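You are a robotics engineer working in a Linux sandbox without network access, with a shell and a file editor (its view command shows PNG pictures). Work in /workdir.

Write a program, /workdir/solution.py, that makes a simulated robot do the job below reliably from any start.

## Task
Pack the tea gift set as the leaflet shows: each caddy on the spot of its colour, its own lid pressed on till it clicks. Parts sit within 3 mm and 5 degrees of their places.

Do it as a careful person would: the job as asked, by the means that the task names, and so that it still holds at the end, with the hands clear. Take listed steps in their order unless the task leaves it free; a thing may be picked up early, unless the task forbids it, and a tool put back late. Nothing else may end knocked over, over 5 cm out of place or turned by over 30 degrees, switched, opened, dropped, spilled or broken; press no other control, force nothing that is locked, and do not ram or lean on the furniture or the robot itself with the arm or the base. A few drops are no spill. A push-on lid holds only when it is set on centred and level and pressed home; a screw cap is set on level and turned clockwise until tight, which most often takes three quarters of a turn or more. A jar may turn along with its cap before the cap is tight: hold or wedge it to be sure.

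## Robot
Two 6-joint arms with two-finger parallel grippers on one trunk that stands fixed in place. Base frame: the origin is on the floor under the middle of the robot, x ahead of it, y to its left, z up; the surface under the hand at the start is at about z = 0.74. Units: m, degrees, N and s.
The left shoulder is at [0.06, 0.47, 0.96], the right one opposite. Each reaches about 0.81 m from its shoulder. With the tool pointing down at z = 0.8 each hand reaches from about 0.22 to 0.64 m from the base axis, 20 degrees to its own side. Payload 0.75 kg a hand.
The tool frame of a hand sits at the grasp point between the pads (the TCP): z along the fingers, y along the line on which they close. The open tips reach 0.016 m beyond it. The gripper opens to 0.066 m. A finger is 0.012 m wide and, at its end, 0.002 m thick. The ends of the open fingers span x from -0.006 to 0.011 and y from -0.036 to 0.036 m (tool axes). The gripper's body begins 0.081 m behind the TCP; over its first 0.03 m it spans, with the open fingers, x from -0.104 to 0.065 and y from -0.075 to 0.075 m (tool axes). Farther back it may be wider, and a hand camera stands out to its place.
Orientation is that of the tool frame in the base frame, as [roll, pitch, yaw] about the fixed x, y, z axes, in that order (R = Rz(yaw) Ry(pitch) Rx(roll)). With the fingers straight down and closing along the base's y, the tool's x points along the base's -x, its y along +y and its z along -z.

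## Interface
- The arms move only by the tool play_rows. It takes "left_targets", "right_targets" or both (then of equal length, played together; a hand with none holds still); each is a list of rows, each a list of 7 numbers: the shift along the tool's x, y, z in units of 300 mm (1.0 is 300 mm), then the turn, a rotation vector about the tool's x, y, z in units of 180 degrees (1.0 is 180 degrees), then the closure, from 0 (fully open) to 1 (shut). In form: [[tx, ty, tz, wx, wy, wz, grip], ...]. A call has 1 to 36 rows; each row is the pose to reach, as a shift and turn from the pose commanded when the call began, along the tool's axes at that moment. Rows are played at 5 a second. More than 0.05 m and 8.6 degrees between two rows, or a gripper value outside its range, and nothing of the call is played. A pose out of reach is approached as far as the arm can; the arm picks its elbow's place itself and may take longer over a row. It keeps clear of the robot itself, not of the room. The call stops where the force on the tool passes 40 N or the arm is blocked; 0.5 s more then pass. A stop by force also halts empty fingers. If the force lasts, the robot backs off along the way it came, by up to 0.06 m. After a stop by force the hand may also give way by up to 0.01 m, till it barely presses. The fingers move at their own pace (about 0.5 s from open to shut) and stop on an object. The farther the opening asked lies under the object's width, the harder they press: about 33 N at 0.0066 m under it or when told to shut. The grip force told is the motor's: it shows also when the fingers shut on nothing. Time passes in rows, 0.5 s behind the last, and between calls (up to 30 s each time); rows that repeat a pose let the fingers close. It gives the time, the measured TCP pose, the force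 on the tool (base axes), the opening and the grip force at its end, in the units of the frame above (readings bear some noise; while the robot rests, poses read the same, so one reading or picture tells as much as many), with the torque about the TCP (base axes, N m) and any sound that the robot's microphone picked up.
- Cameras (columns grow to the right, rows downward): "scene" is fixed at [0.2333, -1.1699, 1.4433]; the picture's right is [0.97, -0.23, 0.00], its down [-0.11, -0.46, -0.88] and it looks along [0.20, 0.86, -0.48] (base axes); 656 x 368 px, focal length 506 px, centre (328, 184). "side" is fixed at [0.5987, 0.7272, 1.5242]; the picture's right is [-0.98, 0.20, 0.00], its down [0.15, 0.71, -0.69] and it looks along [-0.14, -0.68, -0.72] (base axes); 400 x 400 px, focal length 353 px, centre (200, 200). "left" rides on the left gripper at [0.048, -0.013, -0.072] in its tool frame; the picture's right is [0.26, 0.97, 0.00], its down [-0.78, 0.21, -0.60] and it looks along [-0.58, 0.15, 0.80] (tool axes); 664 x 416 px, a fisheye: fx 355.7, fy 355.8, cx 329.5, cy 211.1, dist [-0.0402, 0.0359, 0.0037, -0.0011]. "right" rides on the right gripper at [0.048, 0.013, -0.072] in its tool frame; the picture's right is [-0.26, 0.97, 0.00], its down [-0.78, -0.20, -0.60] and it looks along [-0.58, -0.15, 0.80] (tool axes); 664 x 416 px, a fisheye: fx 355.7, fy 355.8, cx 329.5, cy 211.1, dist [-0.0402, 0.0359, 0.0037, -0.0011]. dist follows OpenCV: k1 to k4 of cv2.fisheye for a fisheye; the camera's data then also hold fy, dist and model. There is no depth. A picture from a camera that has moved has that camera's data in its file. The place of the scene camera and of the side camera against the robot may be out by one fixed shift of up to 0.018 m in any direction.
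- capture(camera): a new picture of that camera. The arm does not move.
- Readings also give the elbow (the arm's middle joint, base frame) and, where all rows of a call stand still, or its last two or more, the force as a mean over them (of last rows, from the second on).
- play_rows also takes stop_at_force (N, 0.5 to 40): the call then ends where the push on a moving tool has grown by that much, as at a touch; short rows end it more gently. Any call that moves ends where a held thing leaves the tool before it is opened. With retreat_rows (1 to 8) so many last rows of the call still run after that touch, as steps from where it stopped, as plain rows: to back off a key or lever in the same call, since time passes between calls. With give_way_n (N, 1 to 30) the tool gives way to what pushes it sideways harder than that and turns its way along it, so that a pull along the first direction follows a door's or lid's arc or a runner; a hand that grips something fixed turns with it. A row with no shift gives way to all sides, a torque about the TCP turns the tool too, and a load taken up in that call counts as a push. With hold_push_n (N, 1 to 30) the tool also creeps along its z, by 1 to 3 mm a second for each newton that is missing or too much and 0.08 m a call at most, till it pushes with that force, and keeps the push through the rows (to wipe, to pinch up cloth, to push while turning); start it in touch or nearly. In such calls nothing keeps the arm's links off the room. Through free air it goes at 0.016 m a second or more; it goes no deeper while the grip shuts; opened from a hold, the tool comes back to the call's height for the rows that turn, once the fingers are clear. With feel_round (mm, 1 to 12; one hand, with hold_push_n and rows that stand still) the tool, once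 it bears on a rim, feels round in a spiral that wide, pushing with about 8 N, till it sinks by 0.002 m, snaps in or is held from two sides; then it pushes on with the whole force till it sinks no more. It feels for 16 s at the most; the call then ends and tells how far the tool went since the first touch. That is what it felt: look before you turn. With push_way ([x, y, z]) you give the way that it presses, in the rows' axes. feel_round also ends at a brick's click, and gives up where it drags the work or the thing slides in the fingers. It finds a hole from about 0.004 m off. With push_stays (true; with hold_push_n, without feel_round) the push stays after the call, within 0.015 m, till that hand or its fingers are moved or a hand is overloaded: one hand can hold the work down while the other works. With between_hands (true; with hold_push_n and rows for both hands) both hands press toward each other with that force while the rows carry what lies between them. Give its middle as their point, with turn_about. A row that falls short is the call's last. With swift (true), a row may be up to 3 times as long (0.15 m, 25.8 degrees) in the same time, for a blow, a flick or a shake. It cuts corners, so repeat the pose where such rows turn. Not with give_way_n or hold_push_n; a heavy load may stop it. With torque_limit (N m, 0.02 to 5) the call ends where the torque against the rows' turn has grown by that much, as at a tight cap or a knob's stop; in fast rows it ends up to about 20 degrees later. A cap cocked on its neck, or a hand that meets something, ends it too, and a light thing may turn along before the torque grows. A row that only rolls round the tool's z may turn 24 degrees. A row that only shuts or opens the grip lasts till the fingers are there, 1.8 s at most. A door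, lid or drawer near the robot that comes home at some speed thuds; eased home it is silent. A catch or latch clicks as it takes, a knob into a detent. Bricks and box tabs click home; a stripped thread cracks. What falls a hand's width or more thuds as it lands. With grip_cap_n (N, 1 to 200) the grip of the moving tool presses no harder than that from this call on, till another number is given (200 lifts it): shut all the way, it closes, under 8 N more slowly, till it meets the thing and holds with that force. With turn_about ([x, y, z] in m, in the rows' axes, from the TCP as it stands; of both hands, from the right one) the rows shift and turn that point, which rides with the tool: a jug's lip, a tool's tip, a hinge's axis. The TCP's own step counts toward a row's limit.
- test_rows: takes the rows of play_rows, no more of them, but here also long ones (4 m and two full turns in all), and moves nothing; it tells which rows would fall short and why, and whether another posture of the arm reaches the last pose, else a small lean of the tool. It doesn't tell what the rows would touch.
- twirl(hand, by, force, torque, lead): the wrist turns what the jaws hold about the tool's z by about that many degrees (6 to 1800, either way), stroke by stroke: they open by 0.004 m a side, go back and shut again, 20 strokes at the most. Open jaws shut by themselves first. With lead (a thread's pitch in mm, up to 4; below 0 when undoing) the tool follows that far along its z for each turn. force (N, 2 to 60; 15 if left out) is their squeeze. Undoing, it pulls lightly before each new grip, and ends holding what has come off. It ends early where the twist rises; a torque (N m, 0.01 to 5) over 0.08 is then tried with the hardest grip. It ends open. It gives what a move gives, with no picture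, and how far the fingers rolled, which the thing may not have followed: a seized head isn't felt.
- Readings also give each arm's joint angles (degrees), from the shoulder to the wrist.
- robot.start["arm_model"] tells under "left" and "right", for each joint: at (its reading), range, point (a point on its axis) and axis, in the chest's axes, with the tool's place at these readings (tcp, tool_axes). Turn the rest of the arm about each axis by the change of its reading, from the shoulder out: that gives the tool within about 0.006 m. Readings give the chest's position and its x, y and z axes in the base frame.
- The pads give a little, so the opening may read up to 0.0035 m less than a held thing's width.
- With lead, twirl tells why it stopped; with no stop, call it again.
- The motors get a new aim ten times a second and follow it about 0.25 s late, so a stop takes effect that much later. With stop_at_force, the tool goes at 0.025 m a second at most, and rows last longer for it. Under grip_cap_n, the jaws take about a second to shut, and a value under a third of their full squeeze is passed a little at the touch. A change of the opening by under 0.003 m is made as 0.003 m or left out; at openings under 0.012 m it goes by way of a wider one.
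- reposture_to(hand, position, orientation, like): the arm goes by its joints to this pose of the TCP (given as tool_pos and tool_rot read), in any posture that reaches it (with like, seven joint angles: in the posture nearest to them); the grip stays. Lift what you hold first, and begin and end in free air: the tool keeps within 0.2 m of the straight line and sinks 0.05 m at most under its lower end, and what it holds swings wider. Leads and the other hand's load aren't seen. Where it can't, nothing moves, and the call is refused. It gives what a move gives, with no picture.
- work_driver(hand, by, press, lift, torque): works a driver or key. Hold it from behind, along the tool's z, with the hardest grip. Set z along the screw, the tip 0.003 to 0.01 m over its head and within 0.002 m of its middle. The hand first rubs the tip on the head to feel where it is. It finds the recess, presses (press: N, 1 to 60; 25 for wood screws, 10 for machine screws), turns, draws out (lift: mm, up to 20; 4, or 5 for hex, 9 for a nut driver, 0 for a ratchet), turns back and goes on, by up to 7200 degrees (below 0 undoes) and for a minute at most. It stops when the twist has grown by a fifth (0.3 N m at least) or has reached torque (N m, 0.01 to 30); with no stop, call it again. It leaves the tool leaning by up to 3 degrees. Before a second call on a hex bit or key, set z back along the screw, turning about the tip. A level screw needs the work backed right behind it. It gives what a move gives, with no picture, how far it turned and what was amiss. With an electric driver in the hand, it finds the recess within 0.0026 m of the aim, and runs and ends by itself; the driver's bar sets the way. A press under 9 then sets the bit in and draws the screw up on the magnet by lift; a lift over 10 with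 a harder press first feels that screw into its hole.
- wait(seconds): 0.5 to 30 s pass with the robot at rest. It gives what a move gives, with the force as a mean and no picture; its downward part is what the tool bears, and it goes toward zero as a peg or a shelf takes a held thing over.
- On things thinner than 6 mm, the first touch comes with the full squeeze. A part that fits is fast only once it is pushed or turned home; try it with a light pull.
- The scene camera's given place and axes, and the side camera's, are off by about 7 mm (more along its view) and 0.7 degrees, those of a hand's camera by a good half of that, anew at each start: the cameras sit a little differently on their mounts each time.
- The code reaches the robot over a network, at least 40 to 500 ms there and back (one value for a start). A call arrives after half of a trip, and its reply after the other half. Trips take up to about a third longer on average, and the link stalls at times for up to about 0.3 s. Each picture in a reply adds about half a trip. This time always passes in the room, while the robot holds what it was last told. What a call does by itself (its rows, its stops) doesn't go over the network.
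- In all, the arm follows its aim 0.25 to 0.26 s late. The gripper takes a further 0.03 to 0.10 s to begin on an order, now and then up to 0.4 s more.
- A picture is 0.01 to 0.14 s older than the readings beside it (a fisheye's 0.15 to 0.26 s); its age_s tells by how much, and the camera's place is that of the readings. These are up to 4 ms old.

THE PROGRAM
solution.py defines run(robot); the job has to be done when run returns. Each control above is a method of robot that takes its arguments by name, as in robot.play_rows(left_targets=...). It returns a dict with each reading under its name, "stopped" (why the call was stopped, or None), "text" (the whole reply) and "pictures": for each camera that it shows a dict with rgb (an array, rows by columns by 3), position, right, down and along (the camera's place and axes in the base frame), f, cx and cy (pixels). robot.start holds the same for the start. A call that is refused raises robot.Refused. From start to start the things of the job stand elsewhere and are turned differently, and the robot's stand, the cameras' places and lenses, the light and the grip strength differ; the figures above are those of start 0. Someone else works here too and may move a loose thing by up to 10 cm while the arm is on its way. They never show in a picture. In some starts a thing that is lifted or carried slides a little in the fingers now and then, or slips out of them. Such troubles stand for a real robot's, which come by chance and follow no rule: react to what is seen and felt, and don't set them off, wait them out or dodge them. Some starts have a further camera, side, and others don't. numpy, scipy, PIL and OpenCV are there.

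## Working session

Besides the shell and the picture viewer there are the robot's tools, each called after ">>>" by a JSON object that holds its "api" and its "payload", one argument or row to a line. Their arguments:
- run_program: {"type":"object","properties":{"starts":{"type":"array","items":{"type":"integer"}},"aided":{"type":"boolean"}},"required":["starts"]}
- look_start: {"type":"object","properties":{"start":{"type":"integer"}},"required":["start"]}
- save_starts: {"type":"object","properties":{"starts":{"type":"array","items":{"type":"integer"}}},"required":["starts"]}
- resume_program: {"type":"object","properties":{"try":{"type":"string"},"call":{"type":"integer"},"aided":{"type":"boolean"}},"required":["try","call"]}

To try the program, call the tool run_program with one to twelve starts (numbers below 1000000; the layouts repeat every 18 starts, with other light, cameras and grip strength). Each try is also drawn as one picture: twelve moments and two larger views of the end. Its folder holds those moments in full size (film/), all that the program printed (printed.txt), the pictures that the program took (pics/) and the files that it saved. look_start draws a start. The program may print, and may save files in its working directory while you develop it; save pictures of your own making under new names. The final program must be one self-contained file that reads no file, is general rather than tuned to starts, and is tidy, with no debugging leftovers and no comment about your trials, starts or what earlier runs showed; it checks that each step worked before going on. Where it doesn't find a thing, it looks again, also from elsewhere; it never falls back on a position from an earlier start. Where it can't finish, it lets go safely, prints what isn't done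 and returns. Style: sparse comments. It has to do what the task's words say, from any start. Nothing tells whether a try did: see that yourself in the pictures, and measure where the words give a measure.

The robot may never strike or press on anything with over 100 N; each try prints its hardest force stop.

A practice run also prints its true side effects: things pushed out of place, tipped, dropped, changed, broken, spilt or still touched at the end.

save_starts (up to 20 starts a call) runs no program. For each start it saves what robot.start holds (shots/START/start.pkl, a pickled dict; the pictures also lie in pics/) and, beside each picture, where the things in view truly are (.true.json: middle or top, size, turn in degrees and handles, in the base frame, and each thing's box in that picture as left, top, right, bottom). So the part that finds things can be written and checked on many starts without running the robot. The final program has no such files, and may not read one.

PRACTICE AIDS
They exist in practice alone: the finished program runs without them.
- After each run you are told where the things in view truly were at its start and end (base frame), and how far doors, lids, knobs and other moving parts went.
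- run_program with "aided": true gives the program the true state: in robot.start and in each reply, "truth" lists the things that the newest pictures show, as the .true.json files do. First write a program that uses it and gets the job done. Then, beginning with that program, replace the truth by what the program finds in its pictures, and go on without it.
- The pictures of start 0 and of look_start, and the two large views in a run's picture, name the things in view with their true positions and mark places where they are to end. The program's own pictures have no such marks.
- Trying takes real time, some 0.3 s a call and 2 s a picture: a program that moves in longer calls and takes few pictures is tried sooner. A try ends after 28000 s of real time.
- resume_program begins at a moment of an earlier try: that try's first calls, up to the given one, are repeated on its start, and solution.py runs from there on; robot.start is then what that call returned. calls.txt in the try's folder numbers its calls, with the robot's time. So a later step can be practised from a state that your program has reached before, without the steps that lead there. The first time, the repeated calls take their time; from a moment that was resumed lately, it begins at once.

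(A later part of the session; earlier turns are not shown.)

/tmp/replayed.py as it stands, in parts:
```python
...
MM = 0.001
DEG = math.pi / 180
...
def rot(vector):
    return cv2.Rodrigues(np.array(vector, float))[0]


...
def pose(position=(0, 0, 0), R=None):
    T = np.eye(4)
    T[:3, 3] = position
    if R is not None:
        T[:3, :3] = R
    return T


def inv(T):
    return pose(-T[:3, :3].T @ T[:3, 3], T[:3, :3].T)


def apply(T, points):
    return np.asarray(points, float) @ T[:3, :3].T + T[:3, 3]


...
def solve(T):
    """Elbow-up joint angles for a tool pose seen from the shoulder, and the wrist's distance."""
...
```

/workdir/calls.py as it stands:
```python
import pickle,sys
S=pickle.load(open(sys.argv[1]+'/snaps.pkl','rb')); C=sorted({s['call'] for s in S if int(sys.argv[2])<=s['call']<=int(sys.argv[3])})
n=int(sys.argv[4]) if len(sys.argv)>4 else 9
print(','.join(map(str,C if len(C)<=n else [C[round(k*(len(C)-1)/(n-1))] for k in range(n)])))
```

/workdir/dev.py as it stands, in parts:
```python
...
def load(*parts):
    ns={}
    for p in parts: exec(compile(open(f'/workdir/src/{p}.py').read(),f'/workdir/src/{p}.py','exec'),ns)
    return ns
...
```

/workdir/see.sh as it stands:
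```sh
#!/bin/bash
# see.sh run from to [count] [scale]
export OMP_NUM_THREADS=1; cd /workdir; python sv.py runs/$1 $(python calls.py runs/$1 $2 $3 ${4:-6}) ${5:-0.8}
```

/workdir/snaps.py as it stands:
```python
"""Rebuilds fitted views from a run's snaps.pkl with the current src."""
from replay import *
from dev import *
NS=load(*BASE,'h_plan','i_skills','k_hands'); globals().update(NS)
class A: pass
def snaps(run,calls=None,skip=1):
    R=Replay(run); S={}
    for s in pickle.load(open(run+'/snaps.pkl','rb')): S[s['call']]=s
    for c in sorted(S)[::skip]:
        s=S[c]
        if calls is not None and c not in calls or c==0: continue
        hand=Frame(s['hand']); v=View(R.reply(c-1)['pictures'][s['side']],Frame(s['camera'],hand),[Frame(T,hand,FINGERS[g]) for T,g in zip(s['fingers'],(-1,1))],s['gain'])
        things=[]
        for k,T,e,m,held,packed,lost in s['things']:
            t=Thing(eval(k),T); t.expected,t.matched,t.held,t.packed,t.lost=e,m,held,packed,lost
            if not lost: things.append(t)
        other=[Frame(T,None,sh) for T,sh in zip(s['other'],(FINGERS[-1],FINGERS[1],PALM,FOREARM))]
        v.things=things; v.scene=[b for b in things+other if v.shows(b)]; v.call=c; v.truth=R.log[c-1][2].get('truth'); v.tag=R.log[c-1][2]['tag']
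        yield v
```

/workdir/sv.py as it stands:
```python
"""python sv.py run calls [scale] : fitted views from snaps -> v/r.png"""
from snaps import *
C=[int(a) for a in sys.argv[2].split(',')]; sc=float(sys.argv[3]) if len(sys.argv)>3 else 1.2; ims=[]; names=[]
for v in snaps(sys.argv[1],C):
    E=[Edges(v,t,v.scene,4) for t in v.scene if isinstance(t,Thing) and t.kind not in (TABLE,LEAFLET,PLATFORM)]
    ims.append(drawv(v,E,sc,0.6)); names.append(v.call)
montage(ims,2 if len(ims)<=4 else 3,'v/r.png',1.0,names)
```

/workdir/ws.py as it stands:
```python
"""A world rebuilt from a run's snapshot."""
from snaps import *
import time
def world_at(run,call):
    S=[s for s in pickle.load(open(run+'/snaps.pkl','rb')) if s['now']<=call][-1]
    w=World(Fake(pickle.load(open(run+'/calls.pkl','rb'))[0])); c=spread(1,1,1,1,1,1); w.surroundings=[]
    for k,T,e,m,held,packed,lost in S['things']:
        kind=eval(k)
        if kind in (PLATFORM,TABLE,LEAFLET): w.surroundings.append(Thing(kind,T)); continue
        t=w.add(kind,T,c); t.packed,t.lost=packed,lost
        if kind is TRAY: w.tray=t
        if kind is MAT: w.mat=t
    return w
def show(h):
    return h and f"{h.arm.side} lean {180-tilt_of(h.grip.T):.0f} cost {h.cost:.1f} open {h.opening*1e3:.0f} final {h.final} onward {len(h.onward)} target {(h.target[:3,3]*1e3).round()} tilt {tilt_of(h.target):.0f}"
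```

View /workdir/v/r.png

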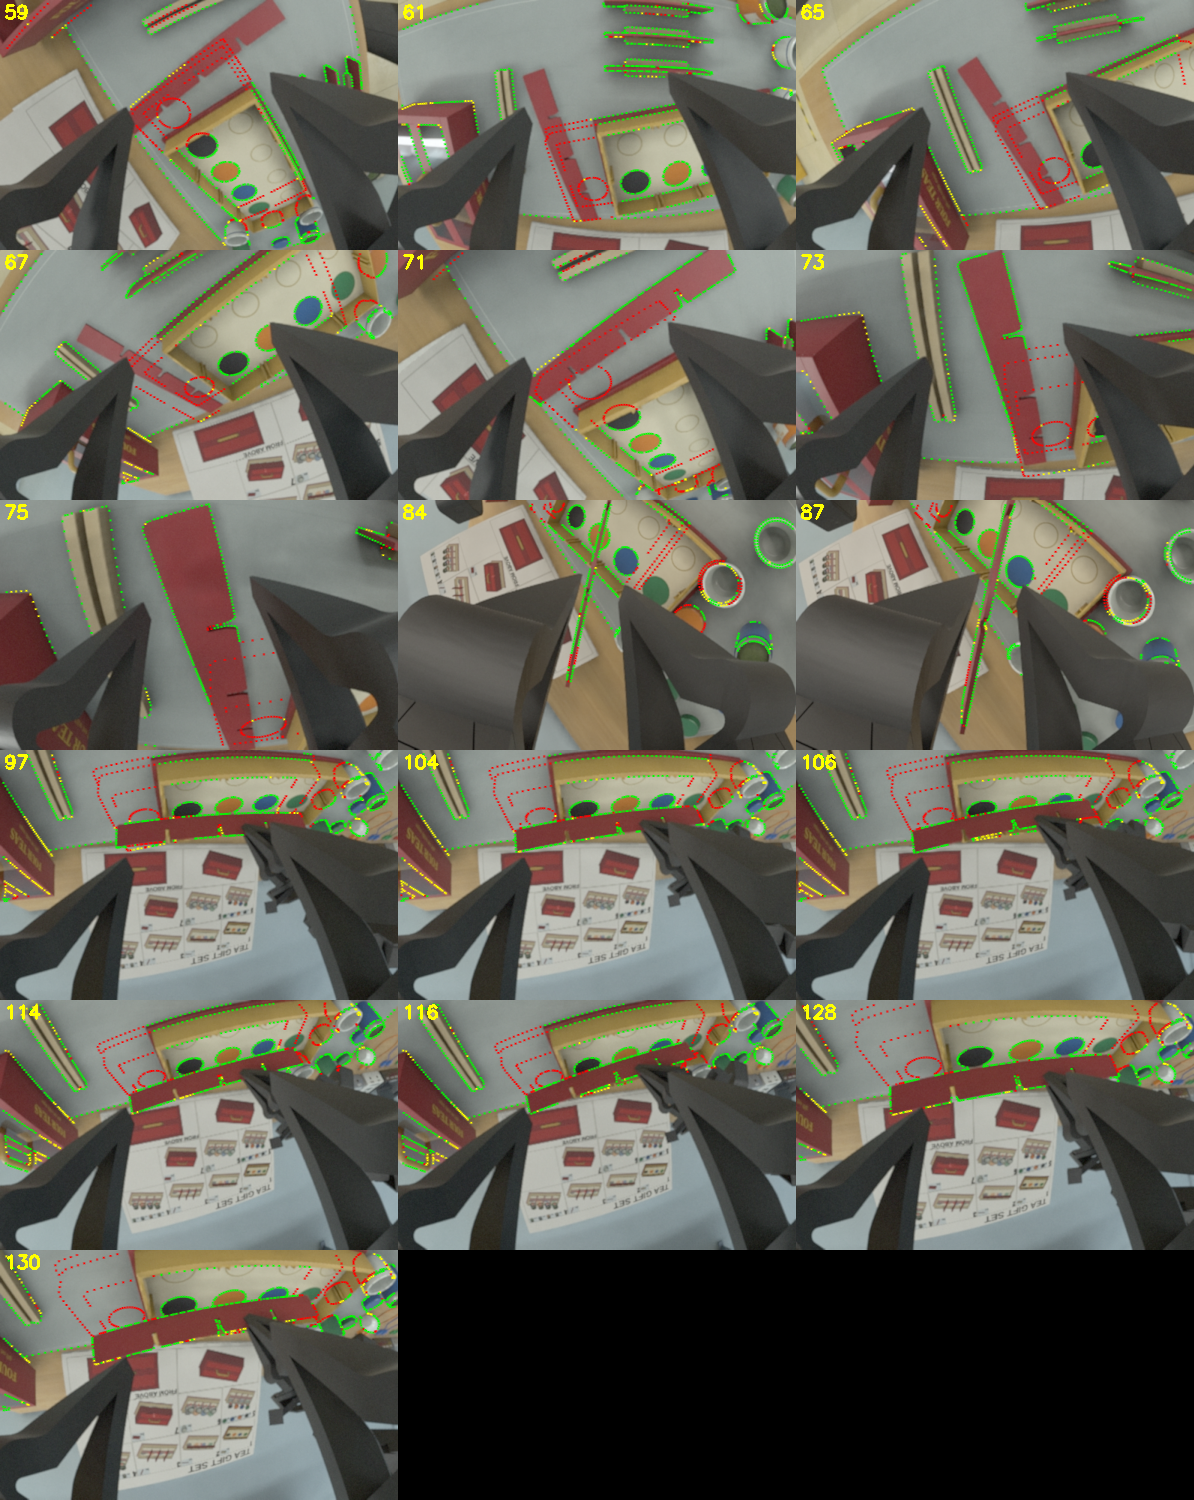

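View /workdir/runs/027_start2013/film.png

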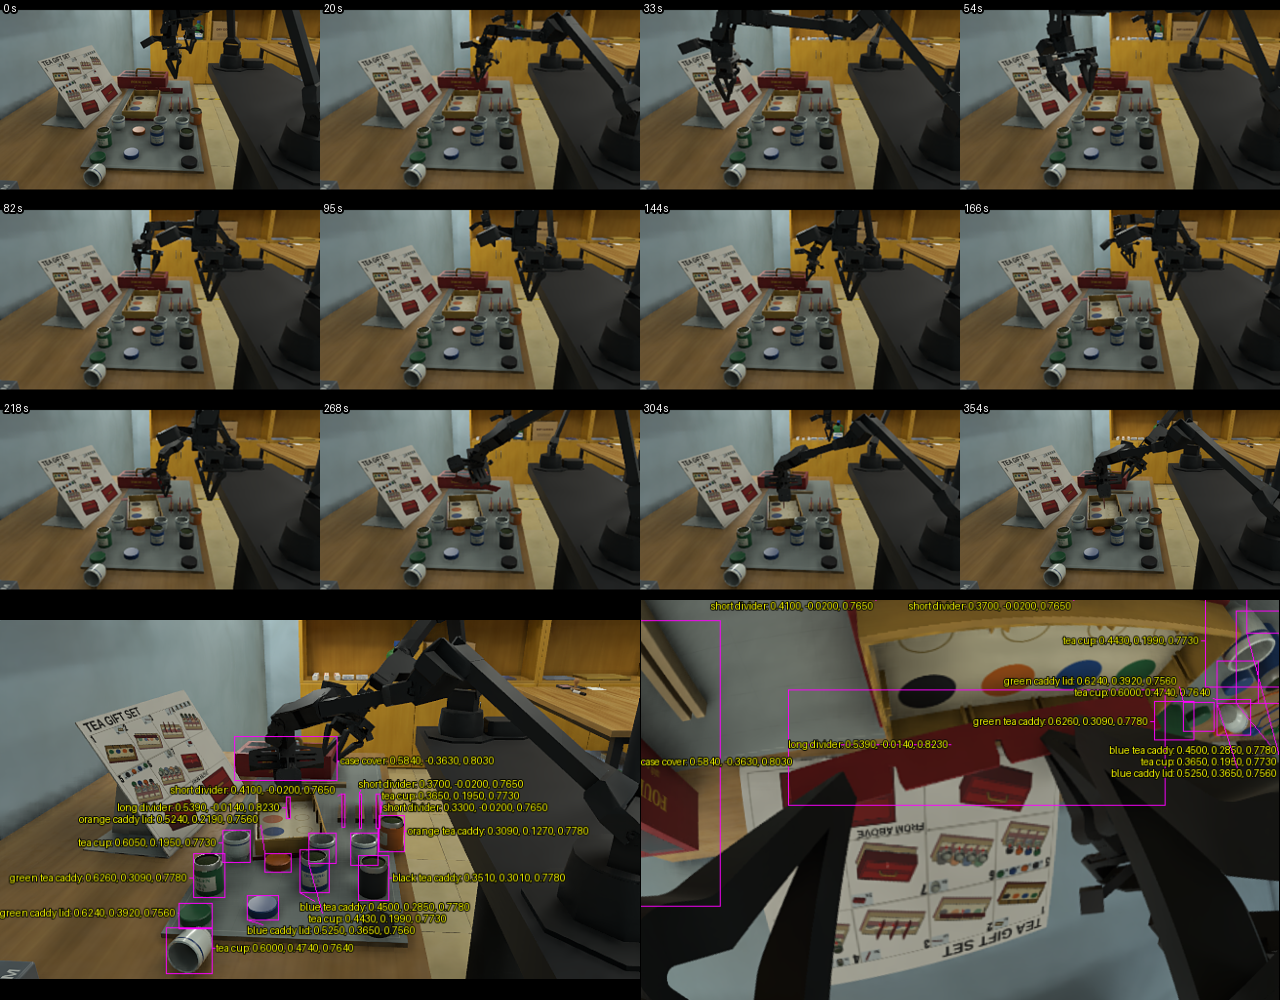

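```bash
cd /workdir && export OMP_NUM_THREADS=1; cat > t60.py <<'E'
from ws import *
run='runs/027_start2013'
start,log=pickle.load(open(run+'/calls.pkl','rb'))
S=[s for s in pickle.load(open(run+'/snaps.pkl','rb'))]
n,k,rep=log[55]; prev=log[54][2]
def P(rep): return pose(rep['right_tool_pos'],Rotation.from_euler('xyz',rep['right_tool_rot'],degrees=True).as_matrix())
T0=P(prev); print(rep['text'][:900])
s=[s for s in S if s['now']<=54][-1]; D=[T for kk,T,*_ in s['things'] if kk=='LONG'][0]; hold=inv(P(log[53][2]))@D
for i,r in enumerate(k['right_targets']):
    T=T0@pose(np.array(r[:3])*.3,rot(np.array(r[3:6])*np.pi)); E=apply(T@hold,[[-.1315,0,0],[.1315,0,0]])
    print(i+1,(T[:3,3]*1e3).round(),(E*1e3).round().tolist())
import glob
for run in sorted(glob.glob('runs/027_*')):
    sh=[(m/(e+5),s['call']) for s in pickle.load(open(run+'/snaps.pkl','rb')) for kk,T,e,m,*_ in s['things'] if kk=='TRAY' and e>60 and s['call']>50]
    a=np.array(sh); print(run,len(a),np.percentile(a[:,0],[1,5,25,50]).round(2),[(round(x,2),c) for x,c in sorted(sh)[:5]])
E
python t60.py
```

```text
time: 155.6
left_tool_pos: [0.3187, 0.4734, 1.0095]
left_tool_rot: [179.1, 4.0, -178.6]
left_ft_force: [0.1, -0.1, -0.4]
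left_moment: [-0.02, -0.02, 0.01]
left_width: 0.0659
left_finger_force: 0.1
left_joint angles: [0.1, -20.7, 0.0, 120.8, -1.1, 75.9, 1.7]
left_elbow: [0.01, 0.4702, 1.262]
right_tool_pos: [0.5246, -0.093, 0.9166]
right_tool_rot: [178.3, 21.7, -124.2]
right_ft_force: [4.7, 3.4, 1.9]
right_moment: [-0.07, 0.07, 0.04]
right_width: 0.0
right_finger_force: 18.5
right_joint angles: [36.1, 38.9, 0.0, 61.5, 10.2, 60.0, -23.6]
right_elbow: [0.2501, -0.332, 1.1559]
right joints allow a turn about the tool's z of: [190.0, -150.0]
chest position: [0.0001, -0.0, 0.9599]
chest axes: [[1.0, 0.0, 0.0], [0.0, 1.0, 0.0], [0.0, 0.0, 1.0]]
stopped in row 18 (right hand): the held thing left the tool; the commanded pose is now the measured one
1 [ 445. -220.  824.] [[340.0, -225.0, 787.0], [603.0, -227.0, 785.0]]
2 [ 444. -221.  834.] [[338.0, -226.0, 797.0], [601.0, -228.0, 795.0]]
3 [ 442. -222.  846.] [[337.0, -227.0, 809.0], [600.0, -229.0, 807.0]]
4 [ 445. -219.  862.] [[340.0, -225.0, 824.0], [603.0, -223.0, 824.0]]
5 [ 449. -215.  873.] [[344.0, -225.0, 836.0], [607.0, -213.0, 835.0]]
6 [ 453. -209.  870.] [[348.0, -225.0, 835.0], [610.0, -199.0, 830.0]]
7 [ 460. -199.  875.] [[357.0, -222.0, 840.0], [617.0, -179.0, 835.0]]
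8 [ 469. -187.  879.] [[368.0, -218.0, 843.0], [624.0, -156.0, 839.0]]
9 [ 478. -175.  882.] [[380.0, -214.0, 846.0], [630.0, -130.0, 843.0]]
10 [ 488. -161.  886.] [[394.0, -209.0, 849.0], [634.0, -102.0, 847.0]]
11 [ 497. -147.  889.] [[408.0, -204.0, 853.0], [636.0, -72.0, 851.0]]
12 [ 505. -132.  893.] [[424.0, -199.0, 856.0], [635.0, -43.0, 855.0]]
13 [ 512. -118.  897.] [[440.0, -194.0, 860.0], [631.0, -13.0, 860.0]]
14 [ 515. -112.  899.] [[448.0, -192.0, 861.0], [627.0, 0.0, 862.0]]
15 [ 518. -105.  901.] [[456.0, -190.0, 863.0], [623.0, 14.0, 864.0]]
16 [520. -99. 902.] [[464.0, -188.0, 864.0], [617.0, 26.0, 866.0]]
17 [522. -94. 904.] [[471.0, -185.0, 866.0], [611.0, 37.0, 868.0]]
18 [524. -85. 907.] [[485.0, -181.0, 869.0], [598.0, 56.0, 872.0]]
19 [525. -77. 910.] [[497.0, -178.0, 871.0], [583.0, 71.0, 875.0]]
20 [525. -72. 912.] [[507.0, -175.0, 873.0], [568.0, 81.0, 877.0]]
21 [525. -68. 912.] [[516.0, -172.0, 873.0], [553.0, 89.0, 878.0]]
22 [526. -64. 904.] [[525.0, -168.0, 864.0], [542.0, 94.0, 870.0]]
23 [528. -61. 886.] [[533.0, -165.0, 847.0], [536.0, 98.0, 853.0]]
24 [531. -58. 870.] [[537.0, -162.0, 830.0], [538.0, 101.0, 837.0]]
25 [533. -57. 856.] [[539.0, -161.0, 816.0], [540.0, 102.0, 823.0]]
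26 [534. -56. 844.] [[540.0, -160.0, 804.0], [541.0, 103.0, 811.0]]
27 [535. -55. 834.] [[541.0, -159.0, 794.0], [542.0, 104.0, 801.0]]
28 [536. -55. 824.] [[542.0, -159.0, 784.0], [543.0, 104.0, 791.0]]
29 [536. -55. 824.] [[542.0, -159.0, 784.0], [543.0, 104.0, 791.0]]
30 [536. -55. 824.] [[542.0, -159.0, 784.0], [543.0, 104.0, 791.0]]
31 [536. -55. 824.] [[542.0, -159.0, 784.0], [543.0, 104.0, 791.0]]
runs/027_start1062 87 [0.33 0.6  0.79 0.85] [(0.28, 633), (0.34, 635), (0.51, 152), (0.56, 157), (0.59, 168)]
runs/027_start1063 96 [0.27 0.71 0.8  0.9 ] [(0.1, 606), (0.28, 608), (0.34, 610), (0.68, 292), (0.69, 156)]
runs/027_start1068 86 [0.24 0.73 0.84 0.9 ] [(0.22, 564), (0.25, 566), (0.3, 562), (0.72, 586), (0.72, 469)]
runs/027_start1069 100 [0.42 0.73 0.83 0.88] [(0.39, 538), (0.42, 540), (0.5, 542), (0.68, 148), (0.72, 526)]
runs/027_start1079 95 [0.43 0.65 0.79 0.85] [(0.29, 647), (0.44, 649), (0.59, 211), (0.62, 248), (0.63, 310)]
runs/027_start2002 85 [0.58 0.65 0.77 0.83] [(0.56, 144), (0.59, 149), (0.63, 201), (0.64, 353), (0.65, 243)]
runs/027_start2003 85 [0.71 0.76 0.83 0.88] [(0.67, 156), (0.72, 174), (0.72, 524), (0.74, 218), (0.75, 424)]
runs/027_start2007 81 [0.37 0.67 0.74 0.84] [(0.37, 164), (0.37, 159), (0.58, 175), (0.58, 183), (0.67, 149)]
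runs/027_start2008 90 [0.68 0.77 0.83 0.89] [(0.62, 169), (0.69, 186), (0.72, 249), (0.73, 174), (0.77, 371)]
runs/027_start2013 24 [0.05 0.23 0.46 0.52] [(0.0, 75), (0.2, 73), (0.39, 65), (0.42, 71), (0.43, 130)]
```

```bash
cd /workdir && awk -F'[][ ]' '($2>=312 && $2<=335) || ($2>=455 && $2<=475)' runs/027_start1062/dev.txt | cut -c1-200; grep -h AUDIT runs/027_start106[2389]/dev.txt | grep -E "cup.*cup.*cup.*cup" | sed -E "s/\('//g; s/', / /g; s/'\),?//g; s/, '/ /g" | cut -c1-330
```

```text
[312 702s]   settle 2 [ 0.6 -0.3] [-0.   0.1 -0. ]
[313 702s]  hold 35/43 moved [ 0.   0.   0.  -0.  -0.1 -0. ] w 47.0 est-true [ 0.8  0.1 -0.1] tilt 0.0/0
[315 705s]   settle 2 [ 0.8 -1.2] [-0.1  0.2 -0. ]
[316 705s]  hold 34/41 moved [-0.1  0.   0.1 -0.  -0.2 -0. ] w 47.0 est-true [ 0.9  0.7 -1. ] tilt 0.1/0
[317 709s] TEXT heard: snap
[317 709s]   press 12 [-0.6  0.3 -1.2  0.3 -0.2  0.2] F [0.74, -1.08, 14.98] q [-41.  61.  39.  -3.  52.   6.]
[318 710s]   rest [ 1.5 -1.4  8.4 -0.3 -0.3  0. ]
[319 712s]   jaws 65 -> 65.1 0.0 [ 1.5 -1.3  7.2 -0.3 -0.3 -0.1]
[320 712s] ADJUST blue caddy 42/67 [ 0.7 -1.2  0.1] est-true [0.7 0.8 1.8] tilt 0.0/0
[321 714s]   jaws 40 -> 40.0 0.0 [ 0.3 -0.4 -0.2 -0.1 -0.1 -0.1]
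[321 714s] TROUBLE the fingers missed the blue caddy
[322 715s]   jaws 56 -> 55.9 0.1 [ 0.5 -0.3  2.4 -0.1 -0.1  0. ]
[324 721s]  vantage left tray True [471.  12. 874.]
[327 734s]  vantage right tray True [489. -51. 879.]
[328 734s] AUDIT [('long di', 0.7, '114/134'), ('short d', 1.0, '43/66'), ('short d', 0.8, '47/58'), ('short d', 0.6, '33/36'), ('green c', 0.5, '0/0'), ('blue ca', 1.8, '29/48'), ('orange ', 0.5, '59
[328 734s] PICK blue caddy left lean 35 x -3 cost 1.1  open 64 tilt 0 final at [577.  15. 788.] q [-38.  59.  49. -21.  40.  36.]
[331 747s]  watch 26/52 moved [ 8.5 -1.8 -1.2 -3.5 -9.6 -0. ] est-true [4.5 0.6 0.1] tilt 10.2/0
[333 751s]  watch 31/49 moved [-3.1 -5.7 -0.7  5.5  8.7  0.7] est-true [ 5.9 -8.1 -0.1] tilt 2.3/0
[460 958s]   settle 7 [ 0.5 -1.1] [ 0.2  0.2 -0.1]
[461 959s]   jaws 64 -> 64.5 0.2 [ 0.7  0.5  1.   0.2 -0.3 -0. ]
[462 959s] ADJUST black caddy 37/58 [3.5 1.9 0. ] est-true [ 0.5 -0.1  1.7] tilt 0.0/0
[463 962s]   jaws 40 -> 39.7 0.2 [ 0.6 -0.7  1.3  0.   0.1 -0.1]
[463 962s] TROUBLE the fingers missed the black caddy
[464 963s]   jaws 56 -> 55.9 0.1 [ 0.3 -0.5  0.5 -0.1  0.  -0. ]
[467 977s]  vantage left tray True [455.  -5. 873.]
[470 990s]  vantage right tray True [471. -71. 953.]
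[471 990s] AUDIT [('long di', 0.7, '89/108'), ('short d', 1.0, '42/56'), ('short d', 0.8, '35/40'), ('short d', 0.6, '25/28'), ('green c', 0.7, '20/21'), ('blue ca', 1.1, '33/42'), ('orange ', 0.4, '4
[471 990s] PICK black caddy right lean 20 x -0 cost 0.2  open 64 tilt 0 final at [ 580. -114.  788.] q [ 33.  55.  53.   5.  56. -17.]
[473 994s]  watch 44/67 moved [ 4.1  3.4  0.1  0.   0.  -0. ] est-true [-0.  -0.4  1.8] tilt 0.0/0
[475 996s]  watch 43/64 moved [ 0.   0.2  0.   0.  -0.  -0. ] est-true [-0.1 -0.2  1.8] tilt 0.0/0
[618 1252s] AUDIT [long di 0.7 30/37 short d 1.0 44/53 short d 0.8 24/26 short d 0.6 15/19 green c 0.5 13/13 blue ca 0.8 30/41 orange  0.5 40/45 black c 1.3 17/23 cup 0.2 101/113 cup 0.7 99/107 cup 0.8 91/95 cup 0.4 37/38]
[641 1322s] AUDIT [long di 0.7 0/0 short d 1.0 0/0 short d 0.8 0/0 short d 0.6 0/0 green c 1.1 0/0 blue ca 1.2 0/0 orange  0.7 0/0 black c 1.4 0/0 cup 0.4 0/0 cup 0.5 0/0 cup 1.0 0/0 cup 0.3 0/0]
[594 1185s] AUDIT [long di 0.2 27/41 short d 0.8 34/40 short d 0.3 39/43 short d 1.8 17/20 green c 1.2 0/0 blue ca 0.7 26/29 orange  1.3 36/41 black c 1.0 22/26 cup 0.5 106/108 cup 0.5 101/108 cup 0.6 99/103 cup 0.4 87/91]
[616 1250s] AUDIT [long di 0.2 0/0 short d 0.7 0/0 short d 0.3 0/0 short d 1.9 0/0 green c 0.9 0/0 blue ca 0.3 0/0 orange  1.2 0/0 black c 1.5 0/0 cup 0.9 0/0 cup 0.3 0/0 cup 0.5 0/0 cup 0.6 0/0]
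[550 1075s] AUDIT [long di 0.5 45/56 short d 0.7 45/51 short d 1.0 42/64 short d 0.8 16/19 green c 0.6 0/0 blue ca 0.7 36/52 orange  0.6 47/50 black c 0.9 17/31 cup 0.8 101/112 cup 0.5 100/105 cup 0.7 92/97 cup 0.7 78/82]
[572 1142s] AUDIT [long di 0.5 0/0 short d 0.7 0/0 short d 1.0 0/0 short d 0.8 0/0 green c 0.5 0/0 blue ca 0.3 0/0 orange  1.8 0/0 black c 0.9 0/0 cup 0.7 0/0 cup 0.4 0/0 cup 0.6 0/0 cup 0.6 0/0]
[526 1030s] AUDIT [long di 0.4 31/48 short d 1.4 32/46 short d 1.0 27/31 short d 0.7 14/19 green c 1.4 14/14 blue ca 1.0 27/41 orange  0.6 25/33 black c 1.2 19/25 cup 0.6 103/103 cup 0.9 93/95 cup 0.3 83/83 cup 0.8 44/46]
[566 1143s] AUDIT [long di 0.4 15/23 short d 1.4 18/24 short d 1.0 36/45 short d 0.7 13/19 green c 1.5 6/8 blue ca 0.9 27/36 orange  1.1 3/9 black c 1.2 0/0 cup 0.8 61/64 cup 0.9 93/95 cup 0.2 91/93 cup 0.8 59/62]
```

```bash
cd /workdir && awk -F'[][ ]' '($2>=333 && $2<=356) || ($2>=440 && $2<=462)' runs/027_start1062/dev.txt | cut -c1-150; grep -h " rest " runs/027_*/dev.txt | sed -E 's/.*rest \[ *//' | awk '{z=$3; n++; if (z>2) a++; if (z>4) b++; if (z>6) c++} END {print n,a,b,c}'; grep -h FINISH runs/027_start1062/dev.txt | cut -c40-
```

```text
[333 751s]  watch 31/49 moved [-3.1 -5.7 -0.7  5.5  8.7  0.7] est-true [ 5.9 -8.1 -0.1] tilt 2.3/0
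[336 757s]   settle 3 [ 0.9 -0.9] [-0.2  0.1  0.3]
[337 759s]   jaws 40 -> 45.9 32.4 [ 0.1 -0.4  0.1 -0.3 -0.1  0. ]
[339 761s]  hold 26/62 moved [ 0.6 -0.5 -1.9  0.6  0.  -0.4] w 45.9 est-true [ 5.  -6.5  0.8] tilt 1.8/0
[341 764s]  hold 34/52 moved [ 5.9 -0.7 -5.3  0.7 -1.6 -0.6] w 45.9 est-true [-0.   1.2  2.4] tilt 1.8/2
[342 768s]   settle 1 [ 1.  -0.8] [-0.1 -0.2  0.3]
[343 768s]  hold 24/37 moved [-0.  -0.   0.1 -0.  -0.3 -0.1] w 45.9 est-true [-0.1  1.1  1.6] tilt 0.6/0
[351 780s]   settle 8 [0.1 1.3] [-0.   0.1  0.1]
[352 781s]   jaws 64 -> 64.0 0.0 [ 0.2 -0.2  2.5 -0.   0.1 -0. ]
[355 784s]  released 30/55 off [ 0.3 -0.4  0.1 -0.   0.   0. ] est-true [0.3 0.6 1.8] tilt 0.1/0
[355 784s] SITS blue caddy [0.5 0.1 0. ] 30/55 est-true [0.3 0.6 1.8] tilt 0.0/0
[355 784s] PICK orange lid left lean 47 x -6 cost 1.3  open 64 tilt 0 final at [356. 188. 756.] q [ -64.   42.  100.   47.   66. -139.]
[440 928s]   settle 1 [1.3 0. ] [-0.2 -0.1  0.2]
[441 929s]   jaws 40 -> 46.7 32.2 [-0.8 -0.6 -1.8  0.   0.1  0. ]
[443 931s]  hold 46/46 moved [ 0.1 -0.  -0.   0.   0.   0. ] w 46.7 
[445 936s]  hold 37/37 moved [-0.1 -0.   0.1  0.  -0.1  0. ] w 46.7 
[446 938s]   settle 1 [ 0.7 -0.3] [ 0.  -0.2 -0.1]
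[447 938s]  hold 42/42 moved [-0.  -0.   0.1  0.   0.   0. ] w 46.7 
[448 942s] TEXT heard: snap
[448 942s]   press 12 [ 0.6 -0.4 -0.5  0.   0.1 -0.1] F [-0.77, -0.94, 14.71] q [34. 46. 68. -3. 41.  5.]
[449 944s]   rest [ 2.3  1.3  2.8  0.2 -0.1 -0.1]
[450 945s]   jaws 65 -> 64.5 0.1 [ 1.3  0.9  2.7  0.  -0.2 -0.1]
[451 945s] ADJUST black caddy 42/55 [2.3 1.  0.1] est-true [ 0.3 -0.   1.8] tilt 0.0/0
[452 947s]   jaws 40 -> 46.4 32.6 [ 2.8  2.6  4.4  0.4 -0.4 -0. ]
[453 948s]   settle 1 [1.8 1.1] [0.1 0.  0. ]
[460 958s]   settle 7 [ 0.5 -1.1] [ 0.2  0.2 -0.1]
[461 959s]   jaws 64 -> 64.5 0.2 [ 0.7  0.5  1.   0.2 -0.3 -0. ]
[462 959s] ADJUST black caddy 37/58 [3.5 1.9 0. ] est-true [ 0.5 -0.1  1.7] tilt 0.0/0
82 6 2 1
ailures 4 lag [[[-0.1, -0.1, -0.2, -0.0, 0.0, -0.2], [-0.1, 0.1, -0.1, 0.1, 0.3, 0.0]], [[-0.0, -0.3, 0.3, -0.0, -0.2, -0.1], [0.0, -0.0, 0.3, 0.0, 0.0, -0.0]]] tray moved [ 0.2  0.2  0.   0.  -0.   0.2]
```

```bash
cd /workdir && ./see.sh 027_start1062 319 338 6 0.8
```

```text
(no output)
```

View /workdir/v/r.png

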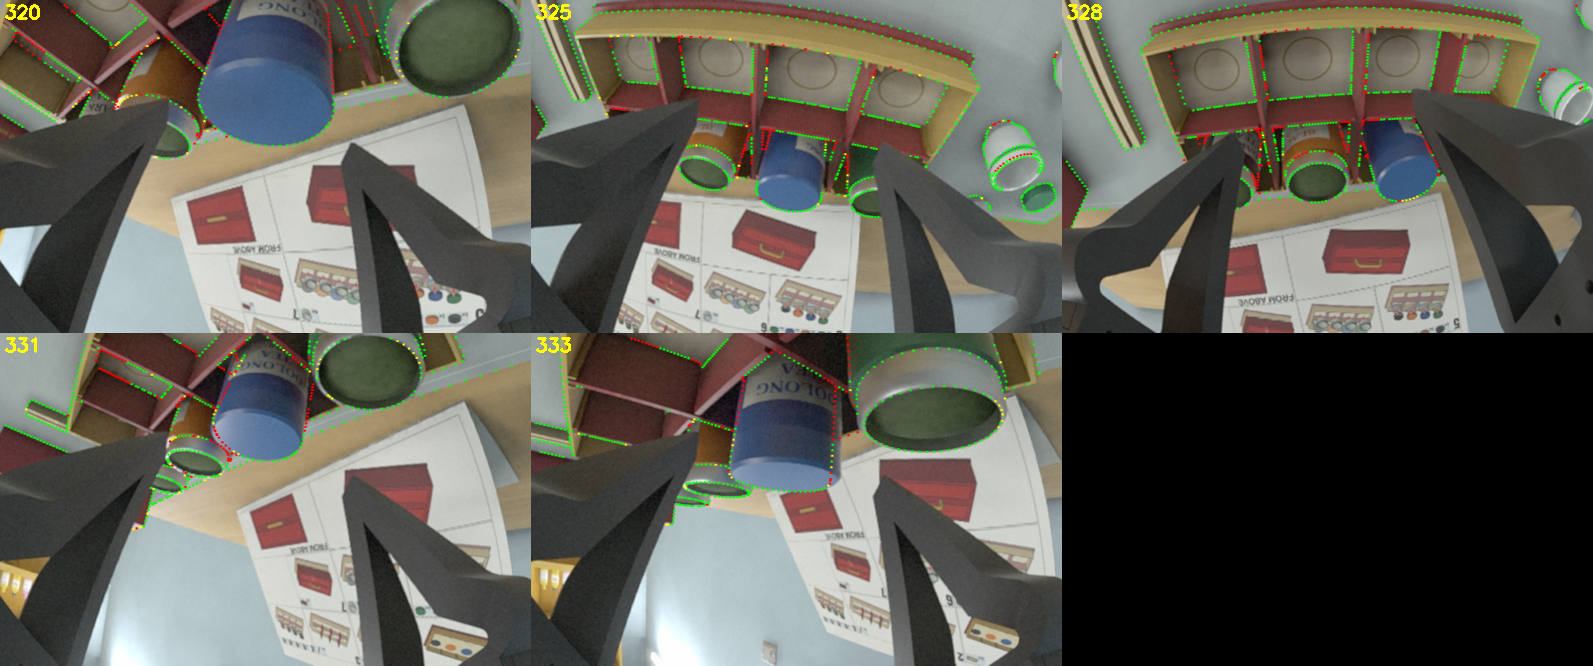

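```bash
cd /workdir && export OMP_NUM_THREADS=1; cat > t61.py <<'E'
from ws import *
def series(run,side):
    start,log=pickle.load(open(run+'/calls.pkl','rb')); sh=np.array([.06,.47*(1 if side=='left' else -1),.96]); C=None; out=[]
    def P(rep): return pose(rep[side+'_tool_pos']-sh,Rotation.from_euler('xyz',rep[side+'_tool_rot'],degrees=True).as_matrix())
    qp=solve(P(start))[0]
    for i,(n,k,rep) in enumerate(log):
        if n=='reposture_to' and k['hand']==side: C=pose(np.array(k['position'])-sh,Rotation.from_euler('xyz',k['orientation'],degrees=True).as_matrix())
        elif n=='play_rows' and side+'_targets' in k and C is not None:
            r=k[side+'_targets'][-1]; C=C@pose(np.array(r[:3])*.3,rot(np.array(r[3:6])*np.pi))
            if rep['stopped']: C=None
        else: continue
        q=solve(P(rep))[0]
        if C is not None: out.append((i+1,q,solve(C)[0],q-qp,rep['tag'],solve(C)[1],rep['time']))
        qp=q
    return out
if __name__=='__main__':
    for c,q,a,d,tag,span,t in series(sys.argv[1],sys.argv[2]):
        if int(sys.argv[3])<=c<=int(sys.argv[4]): print(c,t,(q/DEG)[1:3].round(0),'lag',((q-a)/DEG)[[0,1,2,4]].round(2),'moved',(d/DEG)[[0,1,2,4]].round(1),f'{span:.3f}',tag[-1])
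E
python t61.py runs/027_start1062 left 300 337; python t61.py runs/027_start1062 right 436 466
```

```text
301 682.1 [ 10. 130.] lag [ 0.19 -0.01 -0.17  0.38] moved [-47.8  30.5   9.1 -25.4] 0.309 travel
303 684.3 [ 18. 132.] lag [-0.13 -0.23 -0.07  0.35] moved [ 2.2  8.4  2.  -9.4] 0.300 pick
305 686.2 [ 21. 132.] lag [-0.17 -0.18 -0.06  0.4 ] moved [ 1.5  3.   0.4 -2.8] 0.298 settle
306 688.0 [ 21. 132.] lag [0.15 0.64 0.36 0.18] moved [ 0.2  0.1 -0.   0.1] 0.301 jaws
307 689.8 [ 16. 132.] lag [-0.2   1.03  0.83  0.24] moved [-0.2 -5.8 -0.1  4.8] 0.303 pick
309 697.9 [60. 35.] lag [-0.05  0.75  0.32  0.66] moved [  3.4  44.2 -97.   10.9] 0.593 travel
311 700.5 [61. 36.] lag [ 0.09  1.12 -1.68  1.37] moved [-0.   1.   0.9 -2.2] 0.590 settle
312 701.8 [60. 38.] lag [ 0.09  2.5  -0.24  0.61] moved [ 0.1 -0.8  1.5 -0.9] 0.590 settle
314 704.0 [61. 36.] lag [ 0.11  1.24 -0.88  1.19] moved [ 0.   0.6 -1.3  0.9] 0.591 settle
315 705.3 [60. 37.] lag [0.16 2.41 0.23 0.16] moved [ 0.  -0.4  1.  -0.7] 0.591 settle
317 708.9 [61. 39.] lag [-0.07 -1.38 -0.49 -0.91] moved [-0.3  0.5  1.3 -1.8] 0.588 press
318 710.4 [61. 37.] lag [-0.02  1.41 -0.92  1.28] moved [ 0.  -0.1 -1.2  0.9] 0.589 rest
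319 711.7 [61. 36.] lag [ 0.    1.62 -0.89  1.21] moved [ 0.  -0.  -1.2  0.8] 0.591 jaws
321 713.8 [61. 36.] lag [-0.    1.64  0.15  0.22] moved [ 0.  -0.   0.1 -0.2] 0.592 jaws
322 715.1 [61. 36.] lag [-0.01  1.59 -0.24  0.7 ] moved [ 0.   0.  -0.4  0.3] 0.592 jaws
323 717.2 [50. 49.] lag [-0.07  2.14  0.72 -0.17] moved [  0.2 -11.1  13.4  -2.4] 0.574 withdraw
324 720.8 [48. 51.] lag [0.04 2.38 0.08 0.07] moved [-10.7  -1.2   1.6  13.7] 0.570 vantage
326 728.2 [-21. 121.] lag [-0.19  1.   -0.1  -0.13] moved [ 51.6 -69.1  69.8  13.5] 0.350 park
330 747.0 [44. 65.] lag [0.06 0.09 1.34 0.32] moved [-36.3  65.3 -55.7 -39.8] 0.544 travel
332 750.7 [46. 73.] lag [0.03 0.32 0.12 0.59] moved [ -1.7   1.3   7.9 -18.2] 0.521 pick
334 754.7 [62. 41.] lag [0.18 0.53 0.66 0.07] moved [ -0.9  16.6 -31.6  23. ] 0.586 settle
335 756.0 [62. 41.] lag [ 0.15  1.72  0.41 -0.06] moved [ 0.   0.1  0.2 -0.1] 0.586 settle
336 757.3 [62. 42.] lag [0.13 1.94 0.7  0.19] moved [-0.  -0.1  0.1 -0.1] 0.586 settle
337 759.2 [62. 42.] lag [ 0.02  1.4   0.58 -0.08] moved [ 0.  -0.1  0.3 -0.4] 0.585 jaws
436 923.0 [48. 62.] lag [-0.03  0.42  0.82  0.21] moved [ 61.8  67.5 -58.1 -37.2] 0.549 travel
438 925.5 [56. 57.] lag [0.11 0.22 1.16 0.09] moved [-0.2  7.8 -5.  -2.8] 0.561 pick
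440 927.9 [60. 53.] lag [-0.    0.25  1.08 -0.02] moved [-0.   3.8 -4.4  0.7] 0.569 settle
441 929.2 [60. 53.] lag [ 0.01  1.34  0.69 -0.17] moved [ 0.  -0.   0.5 -0.4] 0.567 jaws
442 930.9 [57. 53.] lag [0.04 2.43 0.49 0.35] moved [ 0.  -2.9 -0.2  3.3] 0.567 pick
444 936.3 [43. 68.] lag [ 0.06  0.4   0.79 -0.29] moved [-26.9 -13.2  15.   -1.7] 0.536 travel
446 938.5 [45. 68.] lag [-0.07  0.41  1.14 -0.12] moved [ 0.2  1.6 -0.1 -1.7] 0.537 settle
448 942.2 [46. 68.] lag [-0.16 -0.91 -1.07 -0.37] moved [-0.   1.2  0.2 -1.5] 0.531 press
449 943.5 [46. 67.] lag [-0.01  1.55 -0.53  0.69] moved [-0.   0.2 -0.9  0.5] 0.534 rest
450 944.8 [46. 67.] lag [ 0.09  1.45 -0.09  0.53] moved [ 0.1 -0.  -0.5  0.3] 0.536 jaws
452 947.0 [47. 66.] lag [ 0.05  1.52 -0.71  0.57] moved [ 0.   0.1 -0.9  0.2] 0.537 jaws
453 948.3 [47. 65.] lag [0.01 2.42 0.16 0.43] moved [ 0.   0.  -0.9  0.8] 0.541 settle
454 949.6 [46. 66.] lag [-0.16  2.88 -0.78  0.68] moved [ 0.1 -0.1  1.  -0.7] 0.537 settle
455 950.9 [46. 66.] lag [-0.05  2.64 -0.14  0.31] moved [ 0.  -0.2  0.6 -0.3] 0.537 settle
456 952.3 [46. 66.] lag [-0.03  2.58  0.12  0.21] moved [ 0. -0. -0.  0.] 0.537 settle
457 953.6 [46. 67.] lag [-0.02  2.5   0.33  0.26] moved [-0.  -0.1  0.   0.1] 0.538 settle
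458 955.0 [46. 66.] lag [0.01 2.32 0.65 0.15] moved [ 0.  -0.  -0.1 -0.1] 0.539 settle
459 956.3 [46. 66.] lag [-0.05  1.74  0.67 -0.  ] moved [-0.  -0.   0.  -0.1] 0.539 settle
460 957.6 [46. 66.] lag [-0.    1.89  0.46  0.16] moved [ 0.   0.  -0.1  0.1] 0.539 settle
461 958.9 [46. 66.] lag [ 0.04  1.4   0.33 -0.04] moved [ 0.  -0.1  0.  -0.2] 0.538 jaws
463 961.5 [46. 66.] lag [-0.05  1.3   0.12  0.44] moved [-0.1 -0.1 -0.1  0.2] 0.538 jaws
464 962.8 [46. 66.] lag [0.   1.38 0.13 0.41] moved [-0.   0.  -0.1  0.2] 0.538 jaws
465 965.0 [38. 73.] lag [-0.15  2.27 -0.07 -0.15] moved [ 0.2 -8.3  6.9  1.4] 0.520 withdraw
466 970.3 [-20. 120.] lag [ 0.51  0.61  0.72 -0.78] moved [-34.8 -57.3  47.2  38.6] 0.355 park
```

```bash
cd /workdir && export OMP_NUM_THREADS=1; cat > t62.py <<'E'
from t61 import *
import glob
for run in sorted(glob.glob('runs/027_*')+glob.glob('runs/023_*')):
    o=[]
    for side in('left','right'):
        S=series(run,side); E=[]
        for c,q,a,d,tag,span,t in S:
            if abs(d[2])>3*DEG and q[2]<75*DEG and tag[-1] not in('press',):
                e=(q-a)[2]-(0.08 if d[2]>0 else .92)*DEG; E.append(e*.3*.306/span*np.sin(q[2]-11.3*DEG)/MM)
        o.append(f'{side} n {len(E)} mean {np.mean(E):.2f} sd {np.std(E):.2f} min {min(E,default=0):.1f} max {max(E,default=0):.1f}')
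    z=[float(l.split('[')[2].split()[2]) for l in open(run+'/dev.txt') if '  jaws' in l]
    print(run[5:],*o,'jaws dz sd %.1f max %.1f'%(np.std(z),max(z)))
E
python t62.py 2>&1 | grep -v Warn
```

```text
023_start208 left n 36 mean -0.13 sd 0.92 min -2.2 max 1.8 right n 45 mean -0.05 sd 0.79 min -1.4 max 2.2 jaws dz sd 1.5 max 5.3
023_start209 left n 31 mean 0.07 sd 0.80 min -1.3 max 1.8 right n 39 mean 0.35 sd 0.77 min -1.2 max 2.3 jaws dz sd 0.8 max 3.6
023_start210 left n 43 mean 0.13 sd 0.51 min -1.0 max 1.3 right n 30 mean -1.13 sd 0.87 min -2.4 max 0.6 jaws dz sd 0.8 max 2.5
023_start211 left n 29 mean -0.21 sd 0.58 min -1.4 max 0.9 right n 21 mean 0.13 sd 0.83 min -1.4 max 1.6 jaws dz sd 1.2 max 0.5
023_start212 left n 58 mean -0.06 sd 0.66 min -1.3 max 1.5 right n 33 mean -0.43 sd 0.58 min -1.9 max 0.7 jaws dz sd 0.6 max 1.0
023_start213 left n 31 mean -0.21 sd 0.76 min -1.7 max 1.2 right n 28 mean 0.12 sd 0.81 min -1.4 max 1.9 jaws dz sd 0.8 max 3.2
023_start214 left n 54 mean 0.06 sd 0.73 min -1.7 max 1.9 right n 42 mean 0.37 sd 0.96 min -1.5 max 2.1 jaws dz sd 1.0 max 4.3
023_start215 left n 56 mean -0.05 sd 0.74 min -1.7 max 2.0 right n 38 mean 0.10 sd 1.02 min -1.6 max 2.4 jaws dz sd 0.9 max 1.6
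023_start217 left n 35 mean -0.00 sd 0.59 min -1.2 max 1.0 right n 41 mean 0.15 sd 0.61 min -1.3 max 1.4 jaws dz sd 0.6 max 1.6
023_start219 left n 58 mean -0.48 sd 0.80 min -2.2 max 0.9 right n 44 mean 0.36 sd 0.91 min -1.5 max 2.1 jaws dz sd 0.7 max 1.9
027_start1062 left n 42 mean -0.31 sd 0.93 min -2.3 max 1.3 right n 40 mean 0.01 sd 1.14 min -2.0 max 2.5 jaws dz sd 1.7 max 7.2
027_start1063 left n 40 mean -0.95 sd 1.04 min -3.6 max 0.5 right n 46 mean 0.18 sd 0.69 min -1.7 max 1.6 jaws dz sd 0.8 max 4.3
027_start1068 left n 34 mean -0.19 sd 0.73 min -1.8 max 1.3 right n 33 mean -0.06 sd 0.87 min -1.6 max 2.0 jaws dz sd 0.6 max 1.3
027_start1069 left n 42 mean -0.18 sd 0.71 min -2.3 max 1.0 right n 52 mean -0.05 sd 0.56 min -1.6 max 1.2 jaws dz sd 0.4 max 1.2
027_start1079 left n 61 mean 0.03 sd 0.97 min -1.7 max 2.0 right n 35 mean 0.23 sd 1.03 min -2.1 max 1.7 jaws dz sd 1.1 max 3.6
027_start2002 left n 43 mean 0.08 sd 0.86 min -1.7 max 2.1 right n 43 mean 0.01 sd 0.67 min -1.9 max 1.2 jaws dz sd 1.2 max 7.1
027_start2003 left n 36 mean 0.12 sd 0.65 min -1.1 max 1.5 right n 36 mean -0.09 sd 0.73 min -2.0 max 1.5 jaws dz sd 0.6 max 1.6
027_start2007 left n 38 mean -0.02 sd 0.75 min -1.9 max 1.8 right n 32 mean 0.14 sd 0.67 min -1.2 max 1.5 jaws dz sd 1.1 max 1.8
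027_start2008 left n 35 mean 0.39 sd 0.76 min -0.9 max 2.0 right n 33 mean -0.18 sd 0.72 min -1.7 max 1.3 jaws dz sd 0.9 max 2.3
027_start2013 left n 11 mean 0.23 sd 0.75 min -1.1 max 1.3 right n 12 mean 0.05 sd 0.66 min -0.9 max 1.1 jaws dz sd 1.1 max 0.4
```

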